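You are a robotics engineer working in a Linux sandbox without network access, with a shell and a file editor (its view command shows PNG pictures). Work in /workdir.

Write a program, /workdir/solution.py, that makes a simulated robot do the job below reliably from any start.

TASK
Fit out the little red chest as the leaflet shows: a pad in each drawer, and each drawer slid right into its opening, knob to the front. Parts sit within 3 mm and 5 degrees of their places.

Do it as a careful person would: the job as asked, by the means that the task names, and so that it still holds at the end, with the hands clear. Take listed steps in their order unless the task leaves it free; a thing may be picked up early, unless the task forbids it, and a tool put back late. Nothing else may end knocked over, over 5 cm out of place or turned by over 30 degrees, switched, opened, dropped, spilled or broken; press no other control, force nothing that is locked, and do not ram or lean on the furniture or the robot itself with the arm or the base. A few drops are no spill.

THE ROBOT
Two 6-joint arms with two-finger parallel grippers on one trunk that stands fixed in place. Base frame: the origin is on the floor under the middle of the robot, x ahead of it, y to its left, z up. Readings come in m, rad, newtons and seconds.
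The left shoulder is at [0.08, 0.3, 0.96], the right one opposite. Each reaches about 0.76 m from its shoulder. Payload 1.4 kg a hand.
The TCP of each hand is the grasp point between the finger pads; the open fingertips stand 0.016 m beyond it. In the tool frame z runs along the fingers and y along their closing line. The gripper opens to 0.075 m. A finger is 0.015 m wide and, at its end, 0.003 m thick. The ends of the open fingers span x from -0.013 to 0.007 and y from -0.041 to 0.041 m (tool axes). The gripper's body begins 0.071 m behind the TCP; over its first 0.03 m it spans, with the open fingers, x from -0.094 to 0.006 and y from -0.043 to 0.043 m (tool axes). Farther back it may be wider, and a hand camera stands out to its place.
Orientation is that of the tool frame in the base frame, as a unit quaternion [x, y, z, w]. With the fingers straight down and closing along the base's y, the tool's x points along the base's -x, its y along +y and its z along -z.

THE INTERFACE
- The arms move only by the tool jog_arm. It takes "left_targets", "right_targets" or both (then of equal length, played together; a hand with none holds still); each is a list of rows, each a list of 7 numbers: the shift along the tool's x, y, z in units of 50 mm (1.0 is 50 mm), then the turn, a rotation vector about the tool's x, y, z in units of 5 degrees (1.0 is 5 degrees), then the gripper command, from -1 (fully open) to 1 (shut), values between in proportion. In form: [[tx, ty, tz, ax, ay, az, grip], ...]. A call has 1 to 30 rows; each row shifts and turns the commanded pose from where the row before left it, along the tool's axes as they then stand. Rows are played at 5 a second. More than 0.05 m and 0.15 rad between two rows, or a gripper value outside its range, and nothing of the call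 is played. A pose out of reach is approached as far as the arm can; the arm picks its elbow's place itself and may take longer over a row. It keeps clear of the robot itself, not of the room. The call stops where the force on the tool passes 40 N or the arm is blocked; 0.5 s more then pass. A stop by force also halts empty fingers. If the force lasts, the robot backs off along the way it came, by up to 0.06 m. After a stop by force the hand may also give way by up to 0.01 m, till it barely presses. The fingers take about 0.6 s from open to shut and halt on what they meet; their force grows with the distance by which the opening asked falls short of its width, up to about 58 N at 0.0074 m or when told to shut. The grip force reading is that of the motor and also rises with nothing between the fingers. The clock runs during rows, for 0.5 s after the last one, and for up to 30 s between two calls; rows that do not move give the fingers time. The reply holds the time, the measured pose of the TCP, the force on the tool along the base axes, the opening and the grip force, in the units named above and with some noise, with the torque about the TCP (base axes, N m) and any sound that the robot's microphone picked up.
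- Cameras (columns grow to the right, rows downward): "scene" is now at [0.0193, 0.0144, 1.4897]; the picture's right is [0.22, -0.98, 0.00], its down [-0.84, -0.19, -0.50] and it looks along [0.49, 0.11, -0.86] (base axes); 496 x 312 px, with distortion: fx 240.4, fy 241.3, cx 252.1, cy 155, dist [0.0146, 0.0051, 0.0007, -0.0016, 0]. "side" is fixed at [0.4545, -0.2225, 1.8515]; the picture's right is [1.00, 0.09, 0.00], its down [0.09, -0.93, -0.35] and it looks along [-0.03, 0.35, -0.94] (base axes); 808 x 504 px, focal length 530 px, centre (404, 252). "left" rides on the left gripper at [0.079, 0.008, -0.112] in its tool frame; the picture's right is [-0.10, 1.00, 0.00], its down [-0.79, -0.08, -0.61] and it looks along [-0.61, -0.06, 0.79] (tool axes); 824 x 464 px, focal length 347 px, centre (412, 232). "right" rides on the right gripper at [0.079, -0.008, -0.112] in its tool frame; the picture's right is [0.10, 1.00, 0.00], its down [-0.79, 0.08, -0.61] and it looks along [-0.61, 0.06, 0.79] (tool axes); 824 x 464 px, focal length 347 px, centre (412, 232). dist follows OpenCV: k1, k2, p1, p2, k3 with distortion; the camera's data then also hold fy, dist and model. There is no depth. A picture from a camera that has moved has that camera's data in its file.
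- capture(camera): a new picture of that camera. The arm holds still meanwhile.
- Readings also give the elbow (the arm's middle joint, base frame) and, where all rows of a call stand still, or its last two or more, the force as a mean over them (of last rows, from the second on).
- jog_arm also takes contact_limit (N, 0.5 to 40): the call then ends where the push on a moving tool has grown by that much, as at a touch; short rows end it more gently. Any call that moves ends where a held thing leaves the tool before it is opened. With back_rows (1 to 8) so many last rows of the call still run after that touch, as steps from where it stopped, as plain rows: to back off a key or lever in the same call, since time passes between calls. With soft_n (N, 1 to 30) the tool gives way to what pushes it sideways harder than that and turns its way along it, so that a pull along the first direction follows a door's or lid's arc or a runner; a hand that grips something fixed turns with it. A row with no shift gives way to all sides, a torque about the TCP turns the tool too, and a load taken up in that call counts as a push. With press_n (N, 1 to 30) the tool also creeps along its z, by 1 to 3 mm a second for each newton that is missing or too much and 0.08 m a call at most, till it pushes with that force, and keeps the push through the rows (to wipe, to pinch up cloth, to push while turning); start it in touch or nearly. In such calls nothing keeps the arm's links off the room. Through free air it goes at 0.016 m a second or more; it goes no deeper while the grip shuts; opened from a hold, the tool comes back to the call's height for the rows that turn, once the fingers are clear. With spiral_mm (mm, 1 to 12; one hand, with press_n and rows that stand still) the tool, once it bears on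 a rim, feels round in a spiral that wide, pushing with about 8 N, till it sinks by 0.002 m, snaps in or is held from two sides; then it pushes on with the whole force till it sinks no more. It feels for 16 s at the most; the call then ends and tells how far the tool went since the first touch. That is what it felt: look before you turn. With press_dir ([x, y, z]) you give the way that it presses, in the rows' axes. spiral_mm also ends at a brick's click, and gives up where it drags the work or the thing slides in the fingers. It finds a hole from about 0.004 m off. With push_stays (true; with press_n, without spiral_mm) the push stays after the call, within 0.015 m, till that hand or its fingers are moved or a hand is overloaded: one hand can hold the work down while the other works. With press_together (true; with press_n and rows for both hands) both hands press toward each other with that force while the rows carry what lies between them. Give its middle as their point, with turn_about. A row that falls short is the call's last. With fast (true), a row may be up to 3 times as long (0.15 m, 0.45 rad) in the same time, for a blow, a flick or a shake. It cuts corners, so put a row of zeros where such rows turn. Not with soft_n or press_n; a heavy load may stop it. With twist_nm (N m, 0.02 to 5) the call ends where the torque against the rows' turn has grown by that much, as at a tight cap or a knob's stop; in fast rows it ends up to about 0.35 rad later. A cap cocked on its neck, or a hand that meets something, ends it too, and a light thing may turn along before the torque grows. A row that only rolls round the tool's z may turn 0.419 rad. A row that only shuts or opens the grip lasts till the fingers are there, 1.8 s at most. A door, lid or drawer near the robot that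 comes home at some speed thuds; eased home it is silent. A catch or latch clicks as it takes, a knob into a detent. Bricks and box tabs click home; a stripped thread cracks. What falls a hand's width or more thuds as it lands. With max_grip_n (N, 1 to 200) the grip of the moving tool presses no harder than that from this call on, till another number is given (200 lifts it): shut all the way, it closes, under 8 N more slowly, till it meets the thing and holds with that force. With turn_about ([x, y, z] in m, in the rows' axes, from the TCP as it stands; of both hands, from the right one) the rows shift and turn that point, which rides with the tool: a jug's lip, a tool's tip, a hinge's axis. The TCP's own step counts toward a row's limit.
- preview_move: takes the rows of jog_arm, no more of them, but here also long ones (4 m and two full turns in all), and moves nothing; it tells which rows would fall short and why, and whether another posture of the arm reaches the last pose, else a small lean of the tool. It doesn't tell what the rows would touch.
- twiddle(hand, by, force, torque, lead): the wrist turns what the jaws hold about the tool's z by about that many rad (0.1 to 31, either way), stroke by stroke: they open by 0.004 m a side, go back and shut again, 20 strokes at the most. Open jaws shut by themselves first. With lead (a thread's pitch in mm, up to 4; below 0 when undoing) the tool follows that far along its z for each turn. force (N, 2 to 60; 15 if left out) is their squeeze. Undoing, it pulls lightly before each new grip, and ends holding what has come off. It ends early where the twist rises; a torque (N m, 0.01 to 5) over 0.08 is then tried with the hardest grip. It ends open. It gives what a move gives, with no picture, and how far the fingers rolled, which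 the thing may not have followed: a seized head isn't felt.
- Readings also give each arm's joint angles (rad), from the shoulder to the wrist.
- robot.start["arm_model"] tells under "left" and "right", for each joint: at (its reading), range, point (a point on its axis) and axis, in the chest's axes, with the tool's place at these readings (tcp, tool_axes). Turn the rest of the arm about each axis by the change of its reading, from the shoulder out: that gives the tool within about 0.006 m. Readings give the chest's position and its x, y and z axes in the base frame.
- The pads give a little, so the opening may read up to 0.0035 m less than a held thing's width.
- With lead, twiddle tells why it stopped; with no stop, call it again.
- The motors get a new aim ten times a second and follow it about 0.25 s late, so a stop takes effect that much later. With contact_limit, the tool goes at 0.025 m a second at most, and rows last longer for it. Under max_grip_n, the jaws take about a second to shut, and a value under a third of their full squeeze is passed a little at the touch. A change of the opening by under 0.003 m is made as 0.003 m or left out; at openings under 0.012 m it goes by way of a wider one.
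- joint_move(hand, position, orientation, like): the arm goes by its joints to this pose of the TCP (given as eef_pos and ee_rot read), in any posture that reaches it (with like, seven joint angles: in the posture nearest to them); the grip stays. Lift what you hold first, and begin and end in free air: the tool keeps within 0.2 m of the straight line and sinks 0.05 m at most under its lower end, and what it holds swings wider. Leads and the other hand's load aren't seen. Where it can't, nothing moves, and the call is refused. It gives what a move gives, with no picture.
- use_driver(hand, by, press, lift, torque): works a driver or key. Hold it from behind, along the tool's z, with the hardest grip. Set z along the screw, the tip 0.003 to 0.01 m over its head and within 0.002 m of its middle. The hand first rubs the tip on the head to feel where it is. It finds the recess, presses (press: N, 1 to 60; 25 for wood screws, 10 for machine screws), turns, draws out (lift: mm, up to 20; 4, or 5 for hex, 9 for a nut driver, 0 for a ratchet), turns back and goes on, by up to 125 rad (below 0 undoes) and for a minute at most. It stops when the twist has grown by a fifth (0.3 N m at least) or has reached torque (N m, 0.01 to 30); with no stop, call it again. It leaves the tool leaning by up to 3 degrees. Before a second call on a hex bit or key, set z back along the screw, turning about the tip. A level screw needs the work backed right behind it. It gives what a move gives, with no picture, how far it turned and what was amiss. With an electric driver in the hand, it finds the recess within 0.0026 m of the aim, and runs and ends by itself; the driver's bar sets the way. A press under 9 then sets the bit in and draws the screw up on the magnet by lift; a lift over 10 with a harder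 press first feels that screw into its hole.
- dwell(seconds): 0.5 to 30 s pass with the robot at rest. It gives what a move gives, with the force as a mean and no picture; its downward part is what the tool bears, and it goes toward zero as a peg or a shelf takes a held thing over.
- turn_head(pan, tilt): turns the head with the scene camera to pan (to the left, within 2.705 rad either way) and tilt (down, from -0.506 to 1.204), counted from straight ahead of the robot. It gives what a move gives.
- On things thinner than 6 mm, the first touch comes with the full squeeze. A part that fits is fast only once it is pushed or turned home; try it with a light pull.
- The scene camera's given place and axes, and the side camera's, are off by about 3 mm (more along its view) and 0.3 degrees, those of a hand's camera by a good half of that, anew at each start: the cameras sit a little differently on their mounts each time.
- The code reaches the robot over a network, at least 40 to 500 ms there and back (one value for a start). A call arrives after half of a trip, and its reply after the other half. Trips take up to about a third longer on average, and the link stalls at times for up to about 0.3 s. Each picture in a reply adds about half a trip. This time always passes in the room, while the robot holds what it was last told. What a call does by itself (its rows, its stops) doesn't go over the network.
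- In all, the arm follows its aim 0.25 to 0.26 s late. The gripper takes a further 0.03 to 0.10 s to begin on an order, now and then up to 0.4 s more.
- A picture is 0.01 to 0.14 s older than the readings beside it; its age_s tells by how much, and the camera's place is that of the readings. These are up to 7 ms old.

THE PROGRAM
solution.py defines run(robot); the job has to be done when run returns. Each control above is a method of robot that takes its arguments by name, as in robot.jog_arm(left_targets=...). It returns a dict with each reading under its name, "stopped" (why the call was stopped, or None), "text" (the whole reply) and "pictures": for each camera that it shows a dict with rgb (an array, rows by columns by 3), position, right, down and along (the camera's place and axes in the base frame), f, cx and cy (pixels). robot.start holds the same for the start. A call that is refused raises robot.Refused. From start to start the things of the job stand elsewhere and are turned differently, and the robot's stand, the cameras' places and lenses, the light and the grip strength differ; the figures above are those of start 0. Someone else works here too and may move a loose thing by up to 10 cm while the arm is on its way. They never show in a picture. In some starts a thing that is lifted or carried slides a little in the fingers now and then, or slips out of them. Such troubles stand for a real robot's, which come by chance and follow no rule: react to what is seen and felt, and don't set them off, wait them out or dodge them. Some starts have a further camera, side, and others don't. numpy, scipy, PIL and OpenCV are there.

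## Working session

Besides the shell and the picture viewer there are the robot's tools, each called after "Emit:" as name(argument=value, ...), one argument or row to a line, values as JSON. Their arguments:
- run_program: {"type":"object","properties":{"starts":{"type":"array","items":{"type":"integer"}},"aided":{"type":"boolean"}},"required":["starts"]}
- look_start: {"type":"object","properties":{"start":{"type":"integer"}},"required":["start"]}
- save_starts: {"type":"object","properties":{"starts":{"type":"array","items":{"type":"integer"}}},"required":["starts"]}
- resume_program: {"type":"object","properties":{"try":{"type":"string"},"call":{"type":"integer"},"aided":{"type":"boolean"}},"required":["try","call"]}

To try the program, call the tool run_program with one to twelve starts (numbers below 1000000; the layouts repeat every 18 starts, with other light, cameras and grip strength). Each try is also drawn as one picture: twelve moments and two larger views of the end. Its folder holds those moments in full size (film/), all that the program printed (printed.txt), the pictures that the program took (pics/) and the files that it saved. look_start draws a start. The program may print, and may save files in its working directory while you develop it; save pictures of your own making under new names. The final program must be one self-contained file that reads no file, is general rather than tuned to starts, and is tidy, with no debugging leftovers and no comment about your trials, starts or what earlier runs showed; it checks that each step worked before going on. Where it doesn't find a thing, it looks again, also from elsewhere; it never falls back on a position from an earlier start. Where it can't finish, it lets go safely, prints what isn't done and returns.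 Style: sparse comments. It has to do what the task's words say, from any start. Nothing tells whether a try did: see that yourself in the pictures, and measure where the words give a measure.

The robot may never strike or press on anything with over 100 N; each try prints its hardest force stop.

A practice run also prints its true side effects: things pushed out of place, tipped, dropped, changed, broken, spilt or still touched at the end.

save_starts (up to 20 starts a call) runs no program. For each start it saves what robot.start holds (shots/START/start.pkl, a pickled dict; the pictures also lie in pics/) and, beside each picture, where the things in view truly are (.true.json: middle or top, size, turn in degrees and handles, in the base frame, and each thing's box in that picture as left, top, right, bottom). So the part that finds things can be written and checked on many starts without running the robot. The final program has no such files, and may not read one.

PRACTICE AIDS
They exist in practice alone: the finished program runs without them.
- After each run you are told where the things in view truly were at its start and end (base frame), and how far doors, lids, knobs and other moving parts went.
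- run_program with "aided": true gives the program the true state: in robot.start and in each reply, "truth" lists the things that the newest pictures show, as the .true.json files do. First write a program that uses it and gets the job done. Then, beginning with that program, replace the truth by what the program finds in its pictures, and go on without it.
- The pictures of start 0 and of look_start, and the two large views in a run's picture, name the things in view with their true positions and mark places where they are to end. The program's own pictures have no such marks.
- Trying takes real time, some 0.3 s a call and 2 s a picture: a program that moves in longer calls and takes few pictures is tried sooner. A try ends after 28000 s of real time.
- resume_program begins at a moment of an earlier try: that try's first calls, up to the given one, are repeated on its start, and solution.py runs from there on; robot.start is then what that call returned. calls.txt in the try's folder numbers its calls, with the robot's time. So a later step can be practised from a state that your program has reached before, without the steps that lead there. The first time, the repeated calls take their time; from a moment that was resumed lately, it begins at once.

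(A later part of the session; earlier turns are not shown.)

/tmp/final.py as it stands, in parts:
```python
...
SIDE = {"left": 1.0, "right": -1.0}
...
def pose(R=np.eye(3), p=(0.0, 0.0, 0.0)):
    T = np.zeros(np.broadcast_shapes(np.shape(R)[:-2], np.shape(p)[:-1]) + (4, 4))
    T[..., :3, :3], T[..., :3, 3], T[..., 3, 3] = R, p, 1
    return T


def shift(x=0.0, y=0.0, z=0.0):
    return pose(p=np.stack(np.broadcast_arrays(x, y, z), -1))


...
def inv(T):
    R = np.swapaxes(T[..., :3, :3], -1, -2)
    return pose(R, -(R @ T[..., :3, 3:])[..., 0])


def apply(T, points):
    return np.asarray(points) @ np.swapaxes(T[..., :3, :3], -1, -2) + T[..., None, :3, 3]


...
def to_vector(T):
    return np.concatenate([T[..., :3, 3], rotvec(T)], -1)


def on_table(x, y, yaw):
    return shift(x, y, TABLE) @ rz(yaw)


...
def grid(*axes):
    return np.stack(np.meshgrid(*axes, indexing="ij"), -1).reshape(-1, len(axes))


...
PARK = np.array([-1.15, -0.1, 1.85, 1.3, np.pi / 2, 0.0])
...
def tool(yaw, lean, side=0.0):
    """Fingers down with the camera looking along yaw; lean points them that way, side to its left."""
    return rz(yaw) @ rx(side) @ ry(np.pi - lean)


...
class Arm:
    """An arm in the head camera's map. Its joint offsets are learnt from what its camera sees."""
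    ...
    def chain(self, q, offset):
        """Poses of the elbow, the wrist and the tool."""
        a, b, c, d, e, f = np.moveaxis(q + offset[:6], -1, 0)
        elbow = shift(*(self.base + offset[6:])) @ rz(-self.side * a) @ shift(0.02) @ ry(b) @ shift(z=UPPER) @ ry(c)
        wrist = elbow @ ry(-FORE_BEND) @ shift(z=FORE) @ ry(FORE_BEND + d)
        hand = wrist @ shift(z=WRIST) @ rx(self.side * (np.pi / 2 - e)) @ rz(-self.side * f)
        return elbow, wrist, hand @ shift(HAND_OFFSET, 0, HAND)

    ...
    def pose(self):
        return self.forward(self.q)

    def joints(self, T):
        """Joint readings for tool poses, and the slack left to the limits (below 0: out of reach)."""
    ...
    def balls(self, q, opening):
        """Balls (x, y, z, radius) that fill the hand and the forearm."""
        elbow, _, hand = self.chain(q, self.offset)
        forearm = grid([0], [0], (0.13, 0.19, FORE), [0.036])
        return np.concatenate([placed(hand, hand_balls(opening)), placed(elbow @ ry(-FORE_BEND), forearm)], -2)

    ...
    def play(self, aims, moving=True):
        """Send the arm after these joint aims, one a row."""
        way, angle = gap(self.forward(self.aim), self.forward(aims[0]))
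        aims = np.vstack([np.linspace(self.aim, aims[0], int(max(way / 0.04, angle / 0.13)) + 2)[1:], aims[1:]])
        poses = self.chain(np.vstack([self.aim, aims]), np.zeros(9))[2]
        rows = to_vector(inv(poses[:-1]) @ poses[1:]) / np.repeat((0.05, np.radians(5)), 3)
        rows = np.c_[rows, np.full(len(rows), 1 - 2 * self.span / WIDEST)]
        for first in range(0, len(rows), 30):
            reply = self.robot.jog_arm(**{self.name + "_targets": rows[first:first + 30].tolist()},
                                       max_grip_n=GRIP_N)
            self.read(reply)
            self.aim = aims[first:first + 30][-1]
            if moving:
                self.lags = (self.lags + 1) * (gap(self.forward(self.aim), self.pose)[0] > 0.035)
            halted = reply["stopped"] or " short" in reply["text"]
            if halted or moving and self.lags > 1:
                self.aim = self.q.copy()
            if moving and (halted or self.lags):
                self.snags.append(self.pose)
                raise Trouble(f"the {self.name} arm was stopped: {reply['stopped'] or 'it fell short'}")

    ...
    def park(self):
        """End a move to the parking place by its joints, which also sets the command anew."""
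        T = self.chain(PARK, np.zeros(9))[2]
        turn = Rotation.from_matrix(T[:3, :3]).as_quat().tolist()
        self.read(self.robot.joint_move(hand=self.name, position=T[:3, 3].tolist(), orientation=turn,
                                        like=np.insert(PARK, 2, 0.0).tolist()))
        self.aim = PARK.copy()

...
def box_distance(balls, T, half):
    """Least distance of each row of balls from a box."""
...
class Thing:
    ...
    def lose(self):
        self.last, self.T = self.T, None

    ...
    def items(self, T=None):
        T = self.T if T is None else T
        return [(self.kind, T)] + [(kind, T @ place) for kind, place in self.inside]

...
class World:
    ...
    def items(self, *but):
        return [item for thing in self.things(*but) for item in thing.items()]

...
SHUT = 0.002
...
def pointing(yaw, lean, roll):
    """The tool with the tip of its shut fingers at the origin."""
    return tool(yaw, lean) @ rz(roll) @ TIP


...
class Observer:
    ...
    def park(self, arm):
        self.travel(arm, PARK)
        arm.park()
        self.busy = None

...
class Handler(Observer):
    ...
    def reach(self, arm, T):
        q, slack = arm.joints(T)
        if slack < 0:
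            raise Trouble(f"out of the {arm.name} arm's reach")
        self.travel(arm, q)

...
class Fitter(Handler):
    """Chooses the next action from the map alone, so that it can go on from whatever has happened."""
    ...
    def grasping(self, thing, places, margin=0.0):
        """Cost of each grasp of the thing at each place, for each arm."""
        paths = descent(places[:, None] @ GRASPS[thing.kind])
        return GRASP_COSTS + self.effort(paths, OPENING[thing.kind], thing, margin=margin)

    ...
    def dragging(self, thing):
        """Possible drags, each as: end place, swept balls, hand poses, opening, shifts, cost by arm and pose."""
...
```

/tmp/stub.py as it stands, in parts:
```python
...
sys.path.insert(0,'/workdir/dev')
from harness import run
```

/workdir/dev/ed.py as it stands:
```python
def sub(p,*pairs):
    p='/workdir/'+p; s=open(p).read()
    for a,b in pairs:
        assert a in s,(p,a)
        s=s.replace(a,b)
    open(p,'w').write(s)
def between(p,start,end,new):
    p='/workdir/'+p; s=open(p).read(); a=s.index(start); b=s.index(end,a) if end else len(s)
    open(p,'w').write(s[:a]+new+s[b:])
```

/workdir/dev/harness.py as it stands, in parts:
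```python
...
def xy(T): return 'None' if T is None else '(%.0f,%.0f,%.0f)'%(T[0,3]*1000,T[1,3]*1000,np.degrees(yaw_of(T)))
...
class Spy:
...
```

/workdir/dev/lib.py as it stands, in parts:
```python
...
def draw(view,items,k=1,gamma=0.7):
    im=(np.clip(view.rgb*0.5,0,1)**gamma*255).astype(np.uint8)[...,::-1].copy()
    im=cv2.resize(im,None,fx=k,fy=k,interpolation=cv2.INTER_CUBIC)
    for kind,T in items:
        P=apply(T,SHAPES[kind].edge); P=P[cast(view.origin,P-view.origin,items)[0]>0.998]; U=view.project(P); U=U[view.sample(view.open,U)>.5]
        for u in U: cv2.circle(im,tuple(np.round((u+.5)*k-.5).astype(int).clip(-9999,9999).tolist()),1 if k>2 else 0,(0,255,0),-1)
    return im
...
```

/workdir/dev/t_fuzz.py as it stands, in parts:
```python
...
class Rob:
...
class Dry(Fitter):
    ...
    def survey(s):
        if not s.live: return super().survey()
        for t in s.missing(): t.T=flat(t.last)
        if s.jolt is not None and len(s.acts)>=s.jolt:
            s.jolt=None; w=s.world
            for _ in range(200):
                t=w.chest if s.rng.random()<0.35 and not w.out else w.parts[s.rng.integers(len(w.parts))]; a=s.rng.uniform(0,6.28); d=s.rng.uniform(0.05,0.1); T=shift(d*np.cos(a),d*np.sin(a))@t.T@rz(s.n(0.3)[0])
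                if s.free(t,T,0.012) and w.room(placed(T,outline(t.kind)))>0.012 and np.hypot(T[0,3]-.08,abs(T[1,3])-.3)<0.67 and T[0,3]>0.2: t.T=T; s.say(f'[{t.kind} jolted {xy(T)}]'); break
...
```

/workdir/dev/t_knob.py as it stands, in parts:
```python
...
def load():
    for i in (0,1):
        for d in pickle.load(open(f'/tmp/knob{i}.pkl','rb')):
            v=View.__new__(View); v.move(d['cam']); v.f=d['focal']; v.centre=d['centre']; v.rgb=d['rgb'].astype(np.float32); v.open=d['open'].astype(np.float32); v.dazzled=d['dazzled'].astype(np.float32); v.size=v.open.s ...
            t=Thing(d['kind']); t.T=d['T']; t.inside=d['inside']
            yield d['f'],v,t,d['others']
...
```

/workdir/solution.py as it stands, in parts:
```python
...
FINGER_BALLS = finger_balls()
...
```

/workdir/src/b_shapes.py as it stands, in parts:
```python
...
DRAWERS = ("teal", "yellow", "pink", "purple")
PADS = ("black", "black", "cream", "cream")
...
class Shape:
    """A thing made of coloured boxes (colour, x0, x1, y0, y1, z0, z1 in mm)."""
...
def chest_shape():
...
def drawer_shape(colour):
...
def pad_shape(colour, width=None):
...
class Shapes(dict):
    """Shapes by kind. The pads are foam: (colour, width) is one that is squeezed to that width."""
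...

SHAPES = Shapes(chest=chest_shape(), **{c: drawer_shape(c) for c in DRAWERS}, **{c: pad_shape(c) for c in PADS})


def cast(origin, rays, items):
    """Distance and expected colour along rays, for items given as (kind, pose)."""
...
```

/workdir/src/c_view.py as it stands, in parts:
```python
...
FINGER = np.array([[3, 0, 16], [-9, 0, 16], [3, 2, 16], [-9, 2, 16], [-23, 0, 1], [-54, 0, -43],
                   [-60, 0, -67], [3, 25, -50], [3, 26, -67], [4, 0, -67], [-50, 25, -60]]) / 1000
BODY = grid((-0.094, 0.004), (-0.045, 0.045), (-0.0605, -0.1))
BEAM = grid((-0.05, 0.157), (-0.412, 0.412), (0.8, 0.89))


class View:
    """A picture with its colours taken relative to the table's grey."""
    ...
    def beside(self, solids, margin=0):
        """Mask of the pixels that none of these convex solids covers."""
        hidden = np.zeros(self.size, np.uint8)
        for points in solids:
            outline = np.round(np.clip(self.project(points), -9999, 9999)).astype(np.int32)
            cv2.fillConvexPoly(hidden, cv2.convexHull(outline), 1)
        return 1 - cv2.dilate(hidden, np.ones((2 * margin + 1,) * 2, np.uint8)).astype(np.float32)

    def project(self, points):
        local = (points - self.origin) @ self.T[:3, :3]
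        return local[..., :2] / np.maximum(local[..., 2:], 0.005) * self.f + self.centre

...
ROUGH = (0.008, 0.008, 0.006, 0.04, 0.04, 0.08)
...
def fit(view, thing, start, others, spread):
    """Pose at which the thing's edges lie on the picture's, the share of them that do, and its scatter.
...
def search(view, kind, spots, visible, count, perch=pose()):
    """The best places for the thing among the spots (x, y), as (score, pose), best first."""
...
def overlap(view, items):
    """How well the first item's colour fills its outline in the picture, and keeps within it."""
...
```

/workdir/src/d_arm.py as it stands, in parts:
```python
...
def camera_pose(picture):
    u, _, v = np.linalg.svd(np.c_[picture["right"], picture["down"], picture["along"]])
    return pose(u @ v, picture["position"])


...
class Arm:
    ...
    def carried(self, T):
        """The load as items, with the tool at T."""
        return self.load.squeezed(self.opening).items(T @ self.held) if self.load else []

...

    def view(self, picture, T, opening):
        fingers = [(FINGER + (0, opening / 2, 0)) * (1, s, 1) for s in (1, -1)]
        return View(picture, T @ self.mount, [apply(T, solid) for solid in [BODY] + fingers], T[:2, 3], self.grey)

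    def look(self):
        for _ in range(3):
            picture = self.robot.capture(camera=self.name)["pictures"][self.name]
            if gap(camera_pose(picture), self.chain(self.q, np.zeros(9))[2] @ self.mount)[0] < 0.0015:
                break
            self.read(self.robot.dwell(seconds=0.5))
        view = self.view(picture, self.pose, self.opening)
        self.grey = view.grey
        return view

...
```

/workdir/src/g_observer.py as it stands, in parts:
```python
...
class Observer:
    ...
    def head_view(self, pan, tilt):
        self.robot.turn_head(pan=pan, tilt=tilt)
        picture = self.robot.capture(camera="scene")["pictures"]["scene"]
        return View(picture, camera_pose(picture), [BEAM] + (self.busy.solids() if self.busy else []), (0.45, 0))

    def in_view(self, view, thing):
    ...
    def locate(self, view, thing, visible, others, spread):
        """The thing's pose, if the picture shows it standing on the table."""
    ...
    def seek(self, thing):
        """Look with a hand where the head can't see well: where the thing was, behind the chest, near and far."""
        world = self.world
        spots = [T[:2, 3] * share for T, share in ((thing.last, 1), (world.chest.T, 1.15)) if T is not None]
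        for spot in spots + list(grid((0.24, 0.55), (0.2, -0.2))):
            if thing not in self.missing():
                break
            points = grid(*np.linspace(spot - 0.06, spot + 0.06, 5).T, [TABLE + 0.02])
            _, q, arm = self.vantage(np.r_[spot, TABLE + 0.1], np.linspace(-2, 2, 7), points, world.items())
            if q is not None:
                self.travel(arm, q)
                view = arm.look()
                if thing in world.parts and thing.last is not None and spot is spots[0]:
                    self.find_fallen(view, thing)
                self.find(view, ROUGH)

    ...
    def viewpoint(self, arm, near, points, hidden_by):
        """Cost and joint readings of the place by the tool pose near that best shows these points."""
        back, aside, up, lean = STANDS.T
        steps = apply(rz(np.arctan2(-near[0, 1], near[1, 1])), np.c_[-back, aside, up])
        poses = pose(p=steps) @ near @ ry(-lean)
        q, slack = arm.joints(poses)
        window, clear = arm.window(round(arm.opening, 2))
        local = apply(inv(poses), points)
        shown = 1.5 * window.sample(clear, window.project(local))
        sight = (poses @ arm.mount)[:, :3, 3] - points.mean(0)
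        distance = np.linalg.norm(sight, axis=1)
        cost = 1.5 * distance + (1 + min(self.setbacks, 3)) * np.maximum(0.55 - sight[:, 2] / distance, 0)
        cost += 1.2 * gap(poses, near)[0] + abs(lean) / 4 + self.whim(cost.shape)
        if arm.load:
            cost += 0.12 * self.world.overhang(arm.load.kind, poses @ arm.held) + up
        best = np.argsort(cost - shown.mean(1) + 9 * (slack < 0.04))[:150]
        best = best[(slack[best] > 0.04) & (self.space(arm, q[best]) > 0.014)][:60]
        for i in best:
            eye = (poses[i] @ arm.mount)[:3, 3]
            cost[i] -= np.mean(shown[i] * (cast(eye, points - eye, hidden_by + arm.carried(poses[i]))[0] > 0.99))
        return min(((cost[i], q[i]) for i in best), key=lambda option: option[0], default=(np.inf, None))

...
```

```bash
cd /workdir; ls runs/*/self.pkl; cd dev; python - <<'E'
from lib import *
import collections,re
for p in glob.glob('../runs/*/self.pkl'):
    d=pickle.load(open(p,'rb'))
    print(p,len(d),collections.Counter(re.sub(r'[-\d.]+','#',x[4])[:160] for x in d).most_common(6))
    class R: start=pickle.load(open('../shots/4/start.pkl','rb'))
    arms={n:Arm(R,n) for n in SIDE}
    rows=[]
    for n,T,q,r,text in d:
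        b=arms[n].balls(q,0.075); dist=float(box_distance(b,shift(0.0535,0,0.845),np.array([0.1035,0.412,0.045])))
        rows.append((dist,'itself' in text or 'own' in text,text[:150]))
    for x in sorted(rows)[:400]:
        if x[1]: print('%.3f'%x[0],x[2])
    print(np.round(sorted(r[0] for r in rows if not r[1])[:30],3))
E
```

```text
runs/021_start4/self.pkl
runs/023_start13/self.pkl
../runs/023_start13/self.pkl 600 [('every row is in reach', 557), ("left hand would fall short: row # (row #: the arm would meet the robot's body; short by # m and # rad; no clear posture reaches the last pose from here; it does", 15), ("right hand would fall short: row # (row #: the arm would meet the robot's body; short by # m and # rad; no clear posture reaches the last pose from here; it doe", 8), ('right hand would fall short: row # (row #: joint # at its end (# is at the shoulder); short by # m and # rad; another posture of the arm reaches the last pose)', 5), ('left hand would fall short: row # (row #: joint # at its end (# is at the shoulder); short by # m and # rad; another posture of the arm reaches the last pose)', 4), ("left hand would fall short: row # (row #: the arm would meet the robot's body; short by # m and # rad; no clear posture reaches the last pose from here)", 4)]
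[0.02 0.02 0.02 0.02 0.02 0.02 0.03 0.03 0.03 0.03 0.03 0.03 0.03 0.03 0.03 0.03 0.03 0.03 0.03 0.03 0.03 0.03 0.03 0.03 0.03 0.03 0.03 0.03 0.03 0.03]
../runs/021_start4/self.pkl 440 [('every row is in reach', 433), ("left hand would fall short: row # (row #: the arm would meet the robot's body; short by # m and # rad; no clear posture reaches the last pose from here; it does", 5), ("right hand would fall short: row # (row #: the arm would meet the robot's body; short by # m and # rad; no clear posture reaches the last pose from here; it doe", 2)]
[0.01 0.01 0.01 0.01 0.01 0.01 0.01 0.01 0.01 0.01 0.01 0.01 0.01 0.01 0.01 0.01 0.01 0.01 0.01 0.01 0.01 0.01 0.01 0.01 0.01 0.01 0.01 0.02 0.02 0.02]
```

```bash
cd /workdir/dev; cat > x_self2.py <<'E'
from harness import *
def run(robot):
    spy=Spy(robot); f=Fitter(spy); w=f.world; rng=np.random.default_rng(1); out=[]
    for arm in f.arms: f.park(arm)
    BEAMT,HALF=shift(0.0535,0,0.845),np.array([0.1035,0.412,0.045])
    for arm in f.arms:
        S0=pose(p=(0.33,0.3*arm.side,0.93))@tool(0,-0.3); f.reach(arm,S0); n=0
        while n<300:
            tip=pose(p=(rng.uniform(0.09,0.2),rng.uniform(-0.33,0.33),rng.uniform(0.748,0.77)))
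            T=tip@pointing(rng.uniform(-3.14,3.14),rng.uniform(0.2,1.25),rng.uniform(-3.14,3.14))
            q,sl=arm.joints(T)
            if sl<0.02: continue
            b=arm.balls(q,SHUT); r=float(box_distance(b,BEAMT,HALF))
            if not -0.003<r<0.03 or (b[:,2]-b[:,3]).min()<0.742: continue
            via=pose(p=(0.1,0,0))@T; q2,s2=arm.joints(via)
            if s2<0: continue
            Q=np.vstack([arm.aim,q2,q]); P=arm.chain(Q,np.zeros(9))[2]
            rows=np.c_[to_vector(inv(P[:-1])@P[1:])/np.repeat((0.05,np.radians(5)),3),np.full(len(P)-1,0.95)]
            try: text=robot.preview_move(**{arm.name+'_targets':rows.tolist()})['text']
            except spy.Refused as e: text='REF '+str(e)
            out.append((arm.name,T,q,r,text)); n+=1
        f.park(arm)
    pickle.dump(out,open('self2.pkl','wb'))
E
cat /tmp/stub.py; sed 's/from harness import run/from x_self2 import run/' /tmp/stub.py > /workdir/solution.py; cp /tmp/final.py /workdir/final_037.py
```

```text
import sys
sys.path.insert(0,'/workdir/dev')
from harness import run
```

Emit:
run_program(
  starts=[331],
  aided=true,
)

```text
start 331: the program ran to its end; ended at 219 s after 610 calls; force stops 0; side effects: none; picture: runs/038_start331/film.png
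truly, at the start (base frame, m): drawer chest case middle [0.507, -0.064, 0.785], turned 93.0 degrees; card drawer middle [0.372, -0.304, 0.755], turned -91.0 degrees; brooch pad middle [0.55, 0.188, 0.751], turned -90.0 degrees; card drawer middle [0.335, 0.074, 0.755], turned -62.0 degrees; brooch pad middle [0.685, -0.311, 0.751], turned -78.0 degrees; card drawer middle [0.354, -0.179, 0.755], turned -133.0 degrees; ring pad middle [0.617, 0.277, 0.751], turned -87.0 degrees; card drawer middle [0.337, 0.25, 0.755], turned -89.0 degrees; ring pad middle [0.516, -0.199, 0.751], turned 69.0 degrees
truly, at the end (base frame, m): drawer chest case middle [0.507, -0.064, 0.785], turned 93.0 degrees; card drawer middle [0.372, -0.304, 0.755], turned -91.0 degrees; brooch pad middle [0.55, 0.188, 0.751], turned -90.0 degrees; card drawer middle [0.335, 0.074, 0.755], turned -62.0 degrees; brooch pad middle [0.685, -0.311, 0.751], turned -78.0 degrees; card drawer middle [0.354, -0.179, 0.755], turned -133.0 degrees; ring pad middle [0.617, 0.277, 0.751], turned -87.0 degrees; card drawer middle [0.337, 0.25, 0.755], turned -89.0 degrees; ring pad middle [0.516, -0.199, 0.751], turned 69.0 degrees; movement cover middle [0.485, -0.5, 0.756], turned 0.0 degrees; long divider middle [0.505, -0.59, 0.761], turned 0.0 degrees; parts rest middle [0.51, -0.5, 0.747], turned 0.0 degrees; short divider middle [0.505, -0.635, 0.761], turned 0.0 degrees
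```

```bash
cd /workdir; cp final_037.py solution.py; cd dev; python - <<'E'
from lib import *
d=pickle.load(open('../runs/038_start331/self2.pkl','rb'))
class R: start=pickle.load(open('../shots/4/start.pkl','rb'))
arms={n:Arm(R,n) for n in SIDE}
BEAMT,HALF=shift(0.0535,0,0.845),np.array([0.1035,0.412,0.045])
rows=[]
nf=2*len(FINGER_BALLS)
for n,T,q,r,text in d:
    b=arms[n].balls(q,SHUT); dist=np.array([float(box_distance(x[None],BEAMT,HALF)) for x in b]); i=dist.argmin()
    part='finger' if i<nf else 'body' if i<nf+12 else 'wrist' if i<nf+14 else 'cam' if i<nf+18 else 'fore'
    rows.append((r,'body' in text,part,T[0,3],text[:110]))
for part in ('finger','body','wrist','cam','fore'):
    print(part,' '.join('%.0f%s'%(1000*r[0],'X' if r[1] else '') for r in sorted(rows) if r[2]==part))
print([r[4] for r in rows if not r[1] and 'every' not in r[4]][:5])
E
```

```text
finger -1X -1X -1X -1X -1X -1X -1X -1X -1X -1X -1X -1X -1X -1X -1X -1X -1X -1X -1X -1X -1X -1X -1X -1X -1X -1X -1X -1X -1X -1X -1X -1X -1X -1X -1X -1X -1X -1X -1X -1X -1X -1X -1X -1X -1X -1X -1X -1X -1X -1X -1X -1X -1X -1X -1X -1X -1X -1X -1X -1X -1X -1X -1X -0X -0X -0X -0X -0X -0X -0X -0X -0X 0X 0X 0X 0X 0X 0X 0X 1X 1X 1X 1X 1X 1X 1X 1X 1X 2X 2X 2X 2X 3X 3X 4X 4X 4 4X 4X 4X 4X 5X 5X 5X 5X 5X 6X 6X 6X 6X 6X 6X 6X 6X 7X 7X 8X 8X 8X 9X 9X 9X 9X 9X 10X 10X 10X 10X 10X 11X 11X 11X 11X 11X 11X 12X 12X 12X 12X 13X 13X 13X 13X 14X 15X 15X 16X 16X 16X 17X 17X 18X 18X 18X 18X 18X 18X 19X 19X 19X 19X 19X 20X 20X 20 20X 21X 21X 21X 22X 23X 23X 23X 23X 24X 24X 24X 25X 25X 25X 25X 25X 25X 25X 26X 26X 26X 27X 27X 28X 28X 28X 28X 29X 29X 29X 29X 30X 30X
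body -3X -3X -3X -3X -3X -3X -2X -2X -2X -2X -2X -2X -2X -2X -2X -2X -2X -2X -2X -2X -2X -2X -1X -1X -1X -1X -1X -1X -1X -1X -1X -1X -1X -1X -0X -0X 0X 0X 0X 0X 0X 0X 0X 1X 1X 1X 1X 1X 1X 2X 2X 2X 2X 2X 2X 2X 2X 2X 3X 3X 3X 3X 3X 3X 3X 4X 4X 4X 4X 4X 4X 5X 5X 5X 5X 5X 5X 5X 5X 5X 5X 5X 5 6X 6X 6X 6 6X 7X 7X 7X 7X 7X 8X 8X 8X 8X 8 8X 8X 9X 9X 9X 9X 9X 9X 10X 10X 10X 10X 10X 10X 10X 10X 11X 11X 11X 11X 11X 11X 11X 11X 12X 12 12X 12X 12X 13X 13X 13X 13X 14X 14X 14 15X 15X 16X 16X 16X 16X 16X 17X 17X 17X 18X 18X 18X 18X 19X 19X 19X 19X 19X 20X 20X 21X 21X 21X 22X 22X 22X 22 22X 23X 23X 23X 24X 24X 24X 25X 26X 26X 27X 27X 28X 28X 28X 28X 29X 30X
wrist 
cam -3X -3X -3 -3X -3 -3X -3X -3X -2X -2X -2X -2X -2X -2X -2X -2X -2X -2X -2X -2 -2 -2X -2X -1X -1X -1X -1 -1 -1X -1X -1X -1X -1X -1X -1 -1 -1 -1X -0X -0X -0X -0 -0X 0 0X 0X 0 0 0 1X 1 1X 1 1X 1 1 1 1 1 1X 1X 1X 2 2X 2 2X 2 2X 2 2X 2X 2X 2X 2X 2 2 3X 3X 3X 3X 4X 4 4 4X 4X 4 4X 5 5 5X 5X 5X 5X 5X 5X 5X 6X 6X 6 6 6X 6X 6 6X 6 6X 6 7 7X 7 7 7X 7X 7 7 7 7 8X 8 8 8 8 8X 8X 8 8 8X 9 9X 9X 10 10 10 10X 10X 11X 11 11X 11 12 12 12X 12 13 13X 13 13 13X 13 13 13X 13X 14 14X 14 14X 14X 14X 14X 14 14X 14X 14X 14X 15X 15 15 16 16 16 16X 17 17X 17X 18 18 18 18 18 19X 19 19 19X 19X 20X 20X 20 21X 21 21 21 21 21 21X 21 21 21 22 22 24X 24 24X 25X 25 25 26X 26 26X 27X 27 27 27 27 27X 27X 28 28 28 29 29 29
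fore 
['left hand would fall short: row 1, 2 (row 1: joint 4 at its end (1 is at the shoulder); short by 0.096 m and 1', 'left hand would fall short: row 1, 2 (row 1: joint 4 at its end (1 is at the shoulder); short by 0.126 m and 1', 'left hand would fall short: row 1, 2 (row 1: joint 4 at its end (1 is at the shoulder); short by 0.126 m and 1', 'left hand would fall short: row 1, 2 (row 1: joint 4 at its end (1 is at the shoulder); short by 0.11 m and 1.', 'left hand would fall short: row 1, 2 (row 1: joint 4 at its end (1 is at the shoulder); short by 0.13 m and 1.']
```

```bash
cd /workdir/dev; python - <<'E'
from lib import *
import re
d=pickle.load(open('../runs/038_start331/self2.pkl','rb'))+pickle.load(open('../runs/023_start13/self.pkl','rb'))+pickle.load(open('../runs/021_start4/self.pkl','rb'))
src=np.r_[np.zeros(600),np.ones(len(d)-600)]
keep=np.array(['body' in x[4] or 'every' in x[4] for x in d]); d=[x for x,k in zip(d,keep) if k]; src=src[keep]
print([x[4] for x in d if 'body' in x[4]][:3])
T=np.array([x[1] for x in d]); bad=np.array(['body' in x[4] for x in d])
print(bad[src==0].mean(),(src==0).sum())
BEAMT,HALF=shift(0.0535,0,0.845),np.array([0.1035,0.412,0.045])
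def dist(P): return np.linalg.norm(np.maximum(abs(P-BEAMT[:3,3])-HALF,0),axis=-1)
C=grid(np.arange(-0.1,0.1,0.005),[0],np.arange(-0.2,0.03,0.005))
D=dist(apply(T,C))
covered=np.zeros(len(T),bool)
for k in range(5):
    lim=np.sort(D[~bad],0)[1]
    gain=((D<lim)&(bad&~covered)[:,None]).sum(0); i=gain.argmax()
    covered|=D[:,i]<lim[i]; print(C[i]*1000,'radius %.0f'%(lim[i]*1000),gain[i],'left',(bad&~covered).sum(),(bad&~covered&(src==0)).sum())
tip=apply(T,(-0.003,0,0.016))[:,0]
ok=~bad&(src==0); print(np.sort(np.round(tip[ok,0]*1000))[:40]); 
for i in np.flatnonzero(ok)[np.argsort(tip[ok,0])][:12]: print(np.round(tip[i]*1000),'z',T[i,:3,2],'x',T[i,:3,0],'%.0f'%(1000*d[i][3]))
E
```

```text
["left hand would fall short: row 2 (row 2: the arm would meet the robot's body; short by 0.059 m and 0.0 rad; no clear posture reaches the last pose from here)", "left hand would fall short: row 2 (row 2: the arm would meet the robot's body; short by 0.025 m and 0.0 rad; no clear posture reaches the last pose from here)", "left hand would fall short: row 2 (row 2: the arm would meet the robot's body; short by 0.049 m and 0.0 rad; no clear posture reaches the last pose from here)"]
0.821247892074199 593
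[-30.   0. -35.] radius 50 338 left 189 149
[-30.   0. -95.] radius 70 28 left 161 123
[-30.   0. -10.] radius 45 17 left 144 106
[  75.    0. -135.] radius 36 8 left 136 98
[-20.   0. -45.] radius 49 6 left 130 92
[154. 157. 159. 162. 163. 163. 164. 165. 165. 166. 167. 167. 167. 168. 168. 170. 170. 171. 171. 172. 172. 172. 173. 174. 174. 175. 175. 176. 176. 176. 177. 177. 178. 179. 180.
 180. 180. 180. 183. 183.]
[154. 299. 761.] z [-0.7  -0.32 -0.64] x [-0.7   0.13  0.7 ] 8
[157. -40. 754.] z [-0.74  0.   -0.68] x [-0.67  0.11  0.73] 16
[ 159. -131.  751.] z [-0.66  0.31 -0.69] x [-0.74 -0.08  0.67] 2
[162. -38. 766.] z [-0.7   0.37 -0.61] x [-0.68 -0.06  0.73] 18
[ 163. -135.  770.] z [-0.29 -0.25 -0.92] x [-0.95  0.    0.3 ] 2
[163. 284. 762.] z [-0.52 -0.27 -0.81] x [-0.85  0.11  0.51] -3
[ 164. -220.  765.] z [-0.58  0.06 -0.82] x [-0.82 -0.01  0.58] 9
[165. 211. 766.] z [-0.75 -0.13 -0.64] x [-0.66  0.12  0.74] 20
[165. 133. 752.] z [-0.65 -0.21 -0.73] x [-0.76  0.18  0.63] 7
[166. 230. 759.] z [-0.37 -0.17 -0.91] x [-0.89 -0.22  0.41] -3
[ 167. -168.  763.] z [-0.65  0.37 -0.66] x [-0.68  0.11  0.72] 18
[167. -29. 769.] z [-0.56 -0.13 -0.82] x [-0.8  -0.16  0.58] 13
```

```bash
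cd /workdir/dev; cat > t_under.py <<'E'
from t_fuzz import *
f=Dry(Rob(4)); f.acts=[]; f.rng=np.random.default_rng(0); w=f.world
for a in f.arms: a.q=a.aim=PARK.copy()
f.survey(); f.live=True
kind=sys.argv[1]; t=[p for p in w.parts if p.kind==kind][0]
for p in w.parts:
    if p is not t and p.T[0,3]<0.4: p.T=None
w.bare[:]=1; w.ground[:]=0.05
for y in (-0.24,-0.1):
  for x in np.arange(0.12,0.23,0.015):
    row=''
    for yaw in np.radians(np.arange(0,360,30)):
        t.T=on_table(x,y,yaw); f.reserved=[]; f.fixed=[w.chest]
        if f.grasping(t,t.T[None]).min()<np.inf: row+='G'; continue
        gain=max([d[0][0,3]-x for d in f.dragging(t)],default=-1)
        row+='D' if gain>0.015 else 'd' if gain>-1 else '.'
    print(y,'%.3f'%x,row,flush=True)
E
(timeout 550 python t_under.py teal > /tmp/u1.txt 2>&1 &) ; timeout 550 python t_under.py black > /tmp/u2.txt 2>&1; sleep 5; paste /tmp/u1.txt /tmp/u2.txt; python - <<'E'
import pickle,numpy as np
K=pickle.load(open('/workdir/dev/kinds.pkl','rb'))
for n in range(18): print(n,[(k,int(T[0,3]*1000),int(T[1,3]*1000)) for k,T in K[n] if T[0,3]<0.3])
E
```

```text
-0.24 0.120 ............	-0.24 0.120 ............
-0.24 0.135 ............	-0.24 0.135 .dd.d..dd.d.
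-0.24 0.150 ............	-0.24 0.150 .dd.dd.dd.dd
-0.24 0.165 ............	-0.24 0.165 .ddddd.ddddd
-0.24 0.180 ...D.....D..	-0.24 0.180 dddddddddddd
-0.24 0.195 .DDDDD.DDDDD	-0.24 0.195 ddddDdddddDd
-0.24 0.210 DDDDDGDDDDDG	-0.24 0.210 dDDdDDdDDdDD
-0.24 0.225 DGDDDGDGDDDG	-0.24 0.225 DGDdDGDGDdDG
-0.1 0.120 ............	-0.1 0.120 ............
-0.1 0.135 ............	-0.1 0.135 .dd.d..dd.d.
-0.1 0.150 ............	-0.1 0.150 .ddddd.ddddd
-0.1 0.165 ............	-0.1 0.165 dddddddddddd
-0.1 0.180 ...D.....D..	-0.1 0.180 ddddDdddddDd
-0.1 0.195 .DDDGD.DDDGD	-0.1 0.195 ddDDDdddDDDd
-0.1 0.210 DGDDDGDGDDDG	-0.1 0.210 dDDdDDdDDdDD
-0.1 0.225 DGDDDGDGDDDG	-0.1 0.225 DGDDGGDGDDGG
0 [('purple', 230, 268)]
1 []
2 []
3 [('teal', 244, -212)]
4 [('teal', 202, -170)]
5 [('teal', 261, -250)]
6 []
7 []
8 []
9 []
10 [('yellow', 220, -76), ('pink', 293, -238)]
11 []
12 [('teal', 213, -140)]
13 []
14 []
15 []
16 [('yellow', 292, 114)]
17 []
```

```bash
cd /workdir/dev; cat > /tmp/e.py <<'E'
from ed import *
sub('src/b_shapes.py',('''SHAPES = Shapes(chest=chest_shape(), **{c: drawer_shape(c) for c in DRAWERS}, **{c: pad_shape(c) for c in PADS})
''','''SHAPES = Shapes(chest=chest_shape(), **{c: drawer_shape(c) for c in DRAWERS}, **{c: pad_shape(c) for c in PADS},
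                beam=Shape((0.157, 0.412), 0.89, [("black", -50, 157, -412, 412, 800, 890)]))
'''))
sub('src/c_view.py',('BEAM = grid((-0.05, 0.157), (-0.412, 0.412), (0.8, 0.89))\n',''),
('''        for points in solids:
            outline = np.round(np.clip(self.project(points), -9999, 9999)).astype(np.int32)
            cv2.fillConvexPoly(hidden, cv2.convexHull(outline), 1)
''','''        for points in filter(len, solids):
            outline = np.round(np.clip(self.project(points), -9999, 9999)).astype(np.int32)
            cv2.fillConvexPoly(hidden, cv2.convexHull(outline), 1)
'''))
sub('src/d_arm.py',('''    def view(self, picture, T, opening):
        fingers = [(FINGER + (0, opening / 2, 0)) * (1, s, 1) for s in (1, -1)]
        return View(picture, T @ self.mount, [apply(T, solid) for solid in [BODY] + fingers], T[:2, 3], self.grey)
''','''    def view(self, picture, T, opening, *solids):
        hand = [BODY] + [(FINGER + (0, opening / 2, 0)) * (1, s, 1) for s in (1, -1)]
        return View(picture, T @ self.mount, [*solids, *(apply(T, part) for part in hand)], T[:2, 3], self.grey)
'''),
('''        view = self.view(picture, self.pose, self.opening)
''','''        beam = SHAPES["beam"].edge
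        view = self.view(picture, self.pose, self.opening, beam[apply(inv(self.pose @ self.mount), beam)[:, 2] > 0.03])
'''))
sub('src/g_observer.py',('''        return View(picture, camera_pose(picture), [BEAM] + (self.busy.solids() if self.busy else []), (0.45, 0))
''','''        solids = [SHAPES["beam"].edge] + (self.busy.solids() if self.busy else [])
        return View(picture, camera_pose(picture), solids, (0.45, 0))
'''),
('''            eye = (poses[i] @ arm.mount)[:3, 3]
            cost[i] -= np.mean(shown[i] * (cast(eye, points - eye, hidden_by + arm.carried(poses[i]))[0] > 0.99))
''','''            eye, items = (poses[i] @ arm.mount)[:3, 3], hidden_by + arm.carried(poses[i]) + [("beam", pose())]
            cost[i] -= np.mean(shown[i] * (cast(eye, points - eye, items)[0] > 0.99))
'''))
E
python - < /tmp/e.py; grep -n "BEAM" ../src/*.py harness.py lib.py; cat > t_beam.py <<'E'
from t_fuzz import *
import json
f=Dry(Rob(4)); f.acts=[]; f.rng=np.random.default_rng(0); w=f.world
for a in f.arms: a.q=a.aim=PARK.copy()
f.survey(); f.live=True
t=w.drawers[0]; t.lose(); arm=f.arms[1]; ims=[]
for n in ('022','040','084','229','254'):
    j=json.load(open(f'../runs/037_start1012/pics/{n}_right.json')); pic=dict(j,rgb=cv2.imread(f'../runs/037_start1012/pics/{n}_right.png')[...,::-1])
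    C=camera_pose(pic); T=C@inv(arm.mount); beam=SHAPES['beam'].edge
    for solids in ([],[beam[apply(inv(C),beam)[:,2]>0.03]]):
        v=arm.view(pic,T,0.002,*solids)
        spots=w.spots(t); found=search(v,'teal',spots,v.open,3)
        out=[]
        for sc,T0 in found:
            T1,sup,_=fit(v,t,T0,[],ROUGH); out.append('%.2f+%.2f ov %.2f %s'%(sc,sup,overlap(v,t.items(T1)),xy(T1)))
        print(n,len(solids),out,f.locate(v,t,v.open,[],ROUGH) is not None)
    im=draw(v,t.items(T1) if found else []); im[v.open<0.5]//=2; im[v.open<0.5,2]+=60; ims.append(cv2.resize(im,(560,315)))
cv2.imwrite('/tmp/m.png',np.vstack([np.hstack(ims[:3]),np.hstack(ims[3:]+[0*ims[0]])]))
E
python t_beam.py
```

```text
022 0 ['0.79+0.26 ov 0.55 (110,-256,139)', '0.71+0.38 ov 0.85 (121,-239,44)', '0.71+0.37 ov 0.85 (118,-238,46)'] False
022 1 ['0.92+0.45 ov 0.80 (107,-227,46)', '0.86+0.31 ov 0.60 (106,-252,139)', '0.69+0.60 ov 0.89 (122,-239,43)'] True
040 0 ['0.74+0.33 ov 0.74 (128,-234,39)', '0.62+0.23 ov 0.47 (122,-257,130)', '0.39+0.07 ov 0.14 (168,-200,41)'] False
040 1 ['0.99+0.51 ov 0.80 (128,-234,40)', '0.86+0.35 ov 0.51 (122,-257,130)', '0.47+0.07 ov 0.35 (135,-239,164)'] True
084 0 ['0.57+0.22 ov 0.61 (125,-233,40)', '0.56+0.22 ov 0.60 (128,-235,40)', '0.38+0.06 ov 0.11 (188,-198,131)'] False
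084 1 ['0.65+0.39 ov 0.68 (124,-232,41)', '0.58+0.42 ov 0.73 (132,-238,40)', '0.38+0.06 ov 0.11 (188,-198,131)'] False
229 0 ['0.64+0.15 ov 0.44 (123,-256,131)', '0.57+0.22 ov 0.61 (129,-236,41)', '0.56+0.22 ov 0.62 (125,-233,40)'] False
229 1 ['0.65+0.39 ov 0.71 (122,-231,40)', '0.58+0.41 ov 0.73 (129,-236,41)', '0.38+0.07 ov 0.06 (197,-191,131)'] False
254 0 ['0.37+0.05 ov 0.04 (681,-116,111)', '0.36+0.08 ov 0.07 (704,-91,33)'] False
254 1 ['0.37+0.05 ov 0.04 (681,-116,111)', '0.36+0.08 ov 0.07 (704,-91,33)'] False
```

View /tmp/m.png

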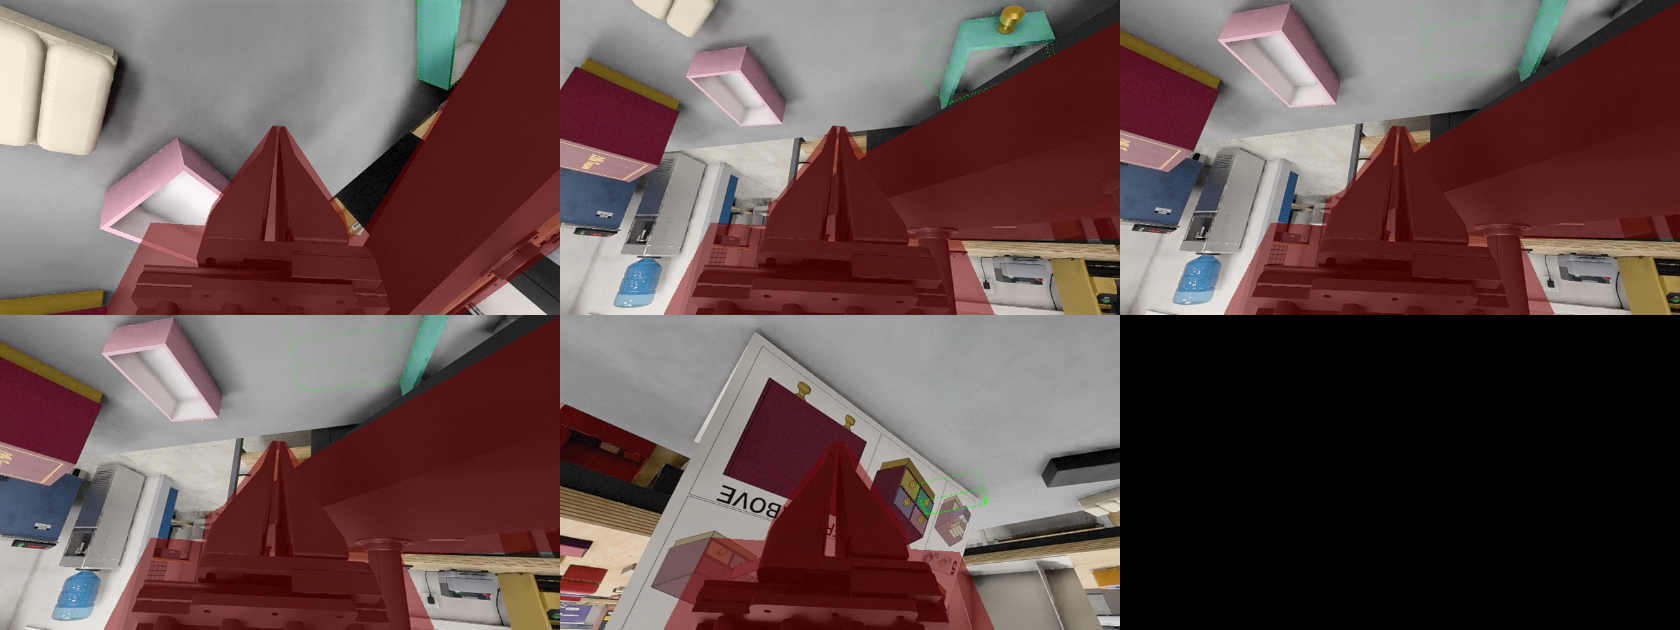

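```bash
cd /workdir/dev; cat > /tmp/e.py <<'E'
from ed import *
sub('src/g_observer.py',('''        """Look with a hand where the head can't see well: where the thing was, behind the chest, near and far."""
        world = self.world
        spots = [T[:2, 3] * share for T, share in ((thing.last, 1), (world.chest.T, 1.15)) if T is not None]
''','''        """Look with a hand where the thing was, under the robot's beam, behind the chest, near and far."""
        world = self.world
        spots = [T[:2, 3] * share for T, share in ((thing.last, 1), (world.chest.T, 1.15)) if T is not None]
        if thing.last is not None and thing.last[0, 3] < 0.3:
            spots.insert(1, np.array([0.16, thing.last[1, 3]]))
'''))
E
python - < /tmp/e.py; bash build.sh; cp /tmp/stub.py ../solution.py; cat inject.json; sed -n 150,175p harness.py | cut -c1-200; cat brief.sh
```

```text
once numpy 12
once run 2185
once __missing__ 181
2190 lines
[]
        for i in range(plan.get('in',0)): w.set_in(i,0.0)
        for k,p in plan.get('last',{}).items(): [t for t in w.parts if t.kind==k][0].last=on_table(*p)
    Fitter.__init__=init2
def run(robot):
    spy=Spy(robot); t=time.time()
    if robot.start.get('clock',0)>1: resumed(spy)
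    try: lib.run(spy); print('CHECK',verdict(spy.r.capture(camera='scene').get('truth')))
    finally: log('end calls',spy.n,'clock',spy.last.get('clock'),'real %.0f'%(time.time()-t))
# brief.sh folder : the log without the routine lines
grep -vE "^      fit|^    survey 6 |^    measure|in-hand|^    miss|^    lodging|^    out" /workdir/runs/$1/log.txt | cut -c1-${2:-140}
```

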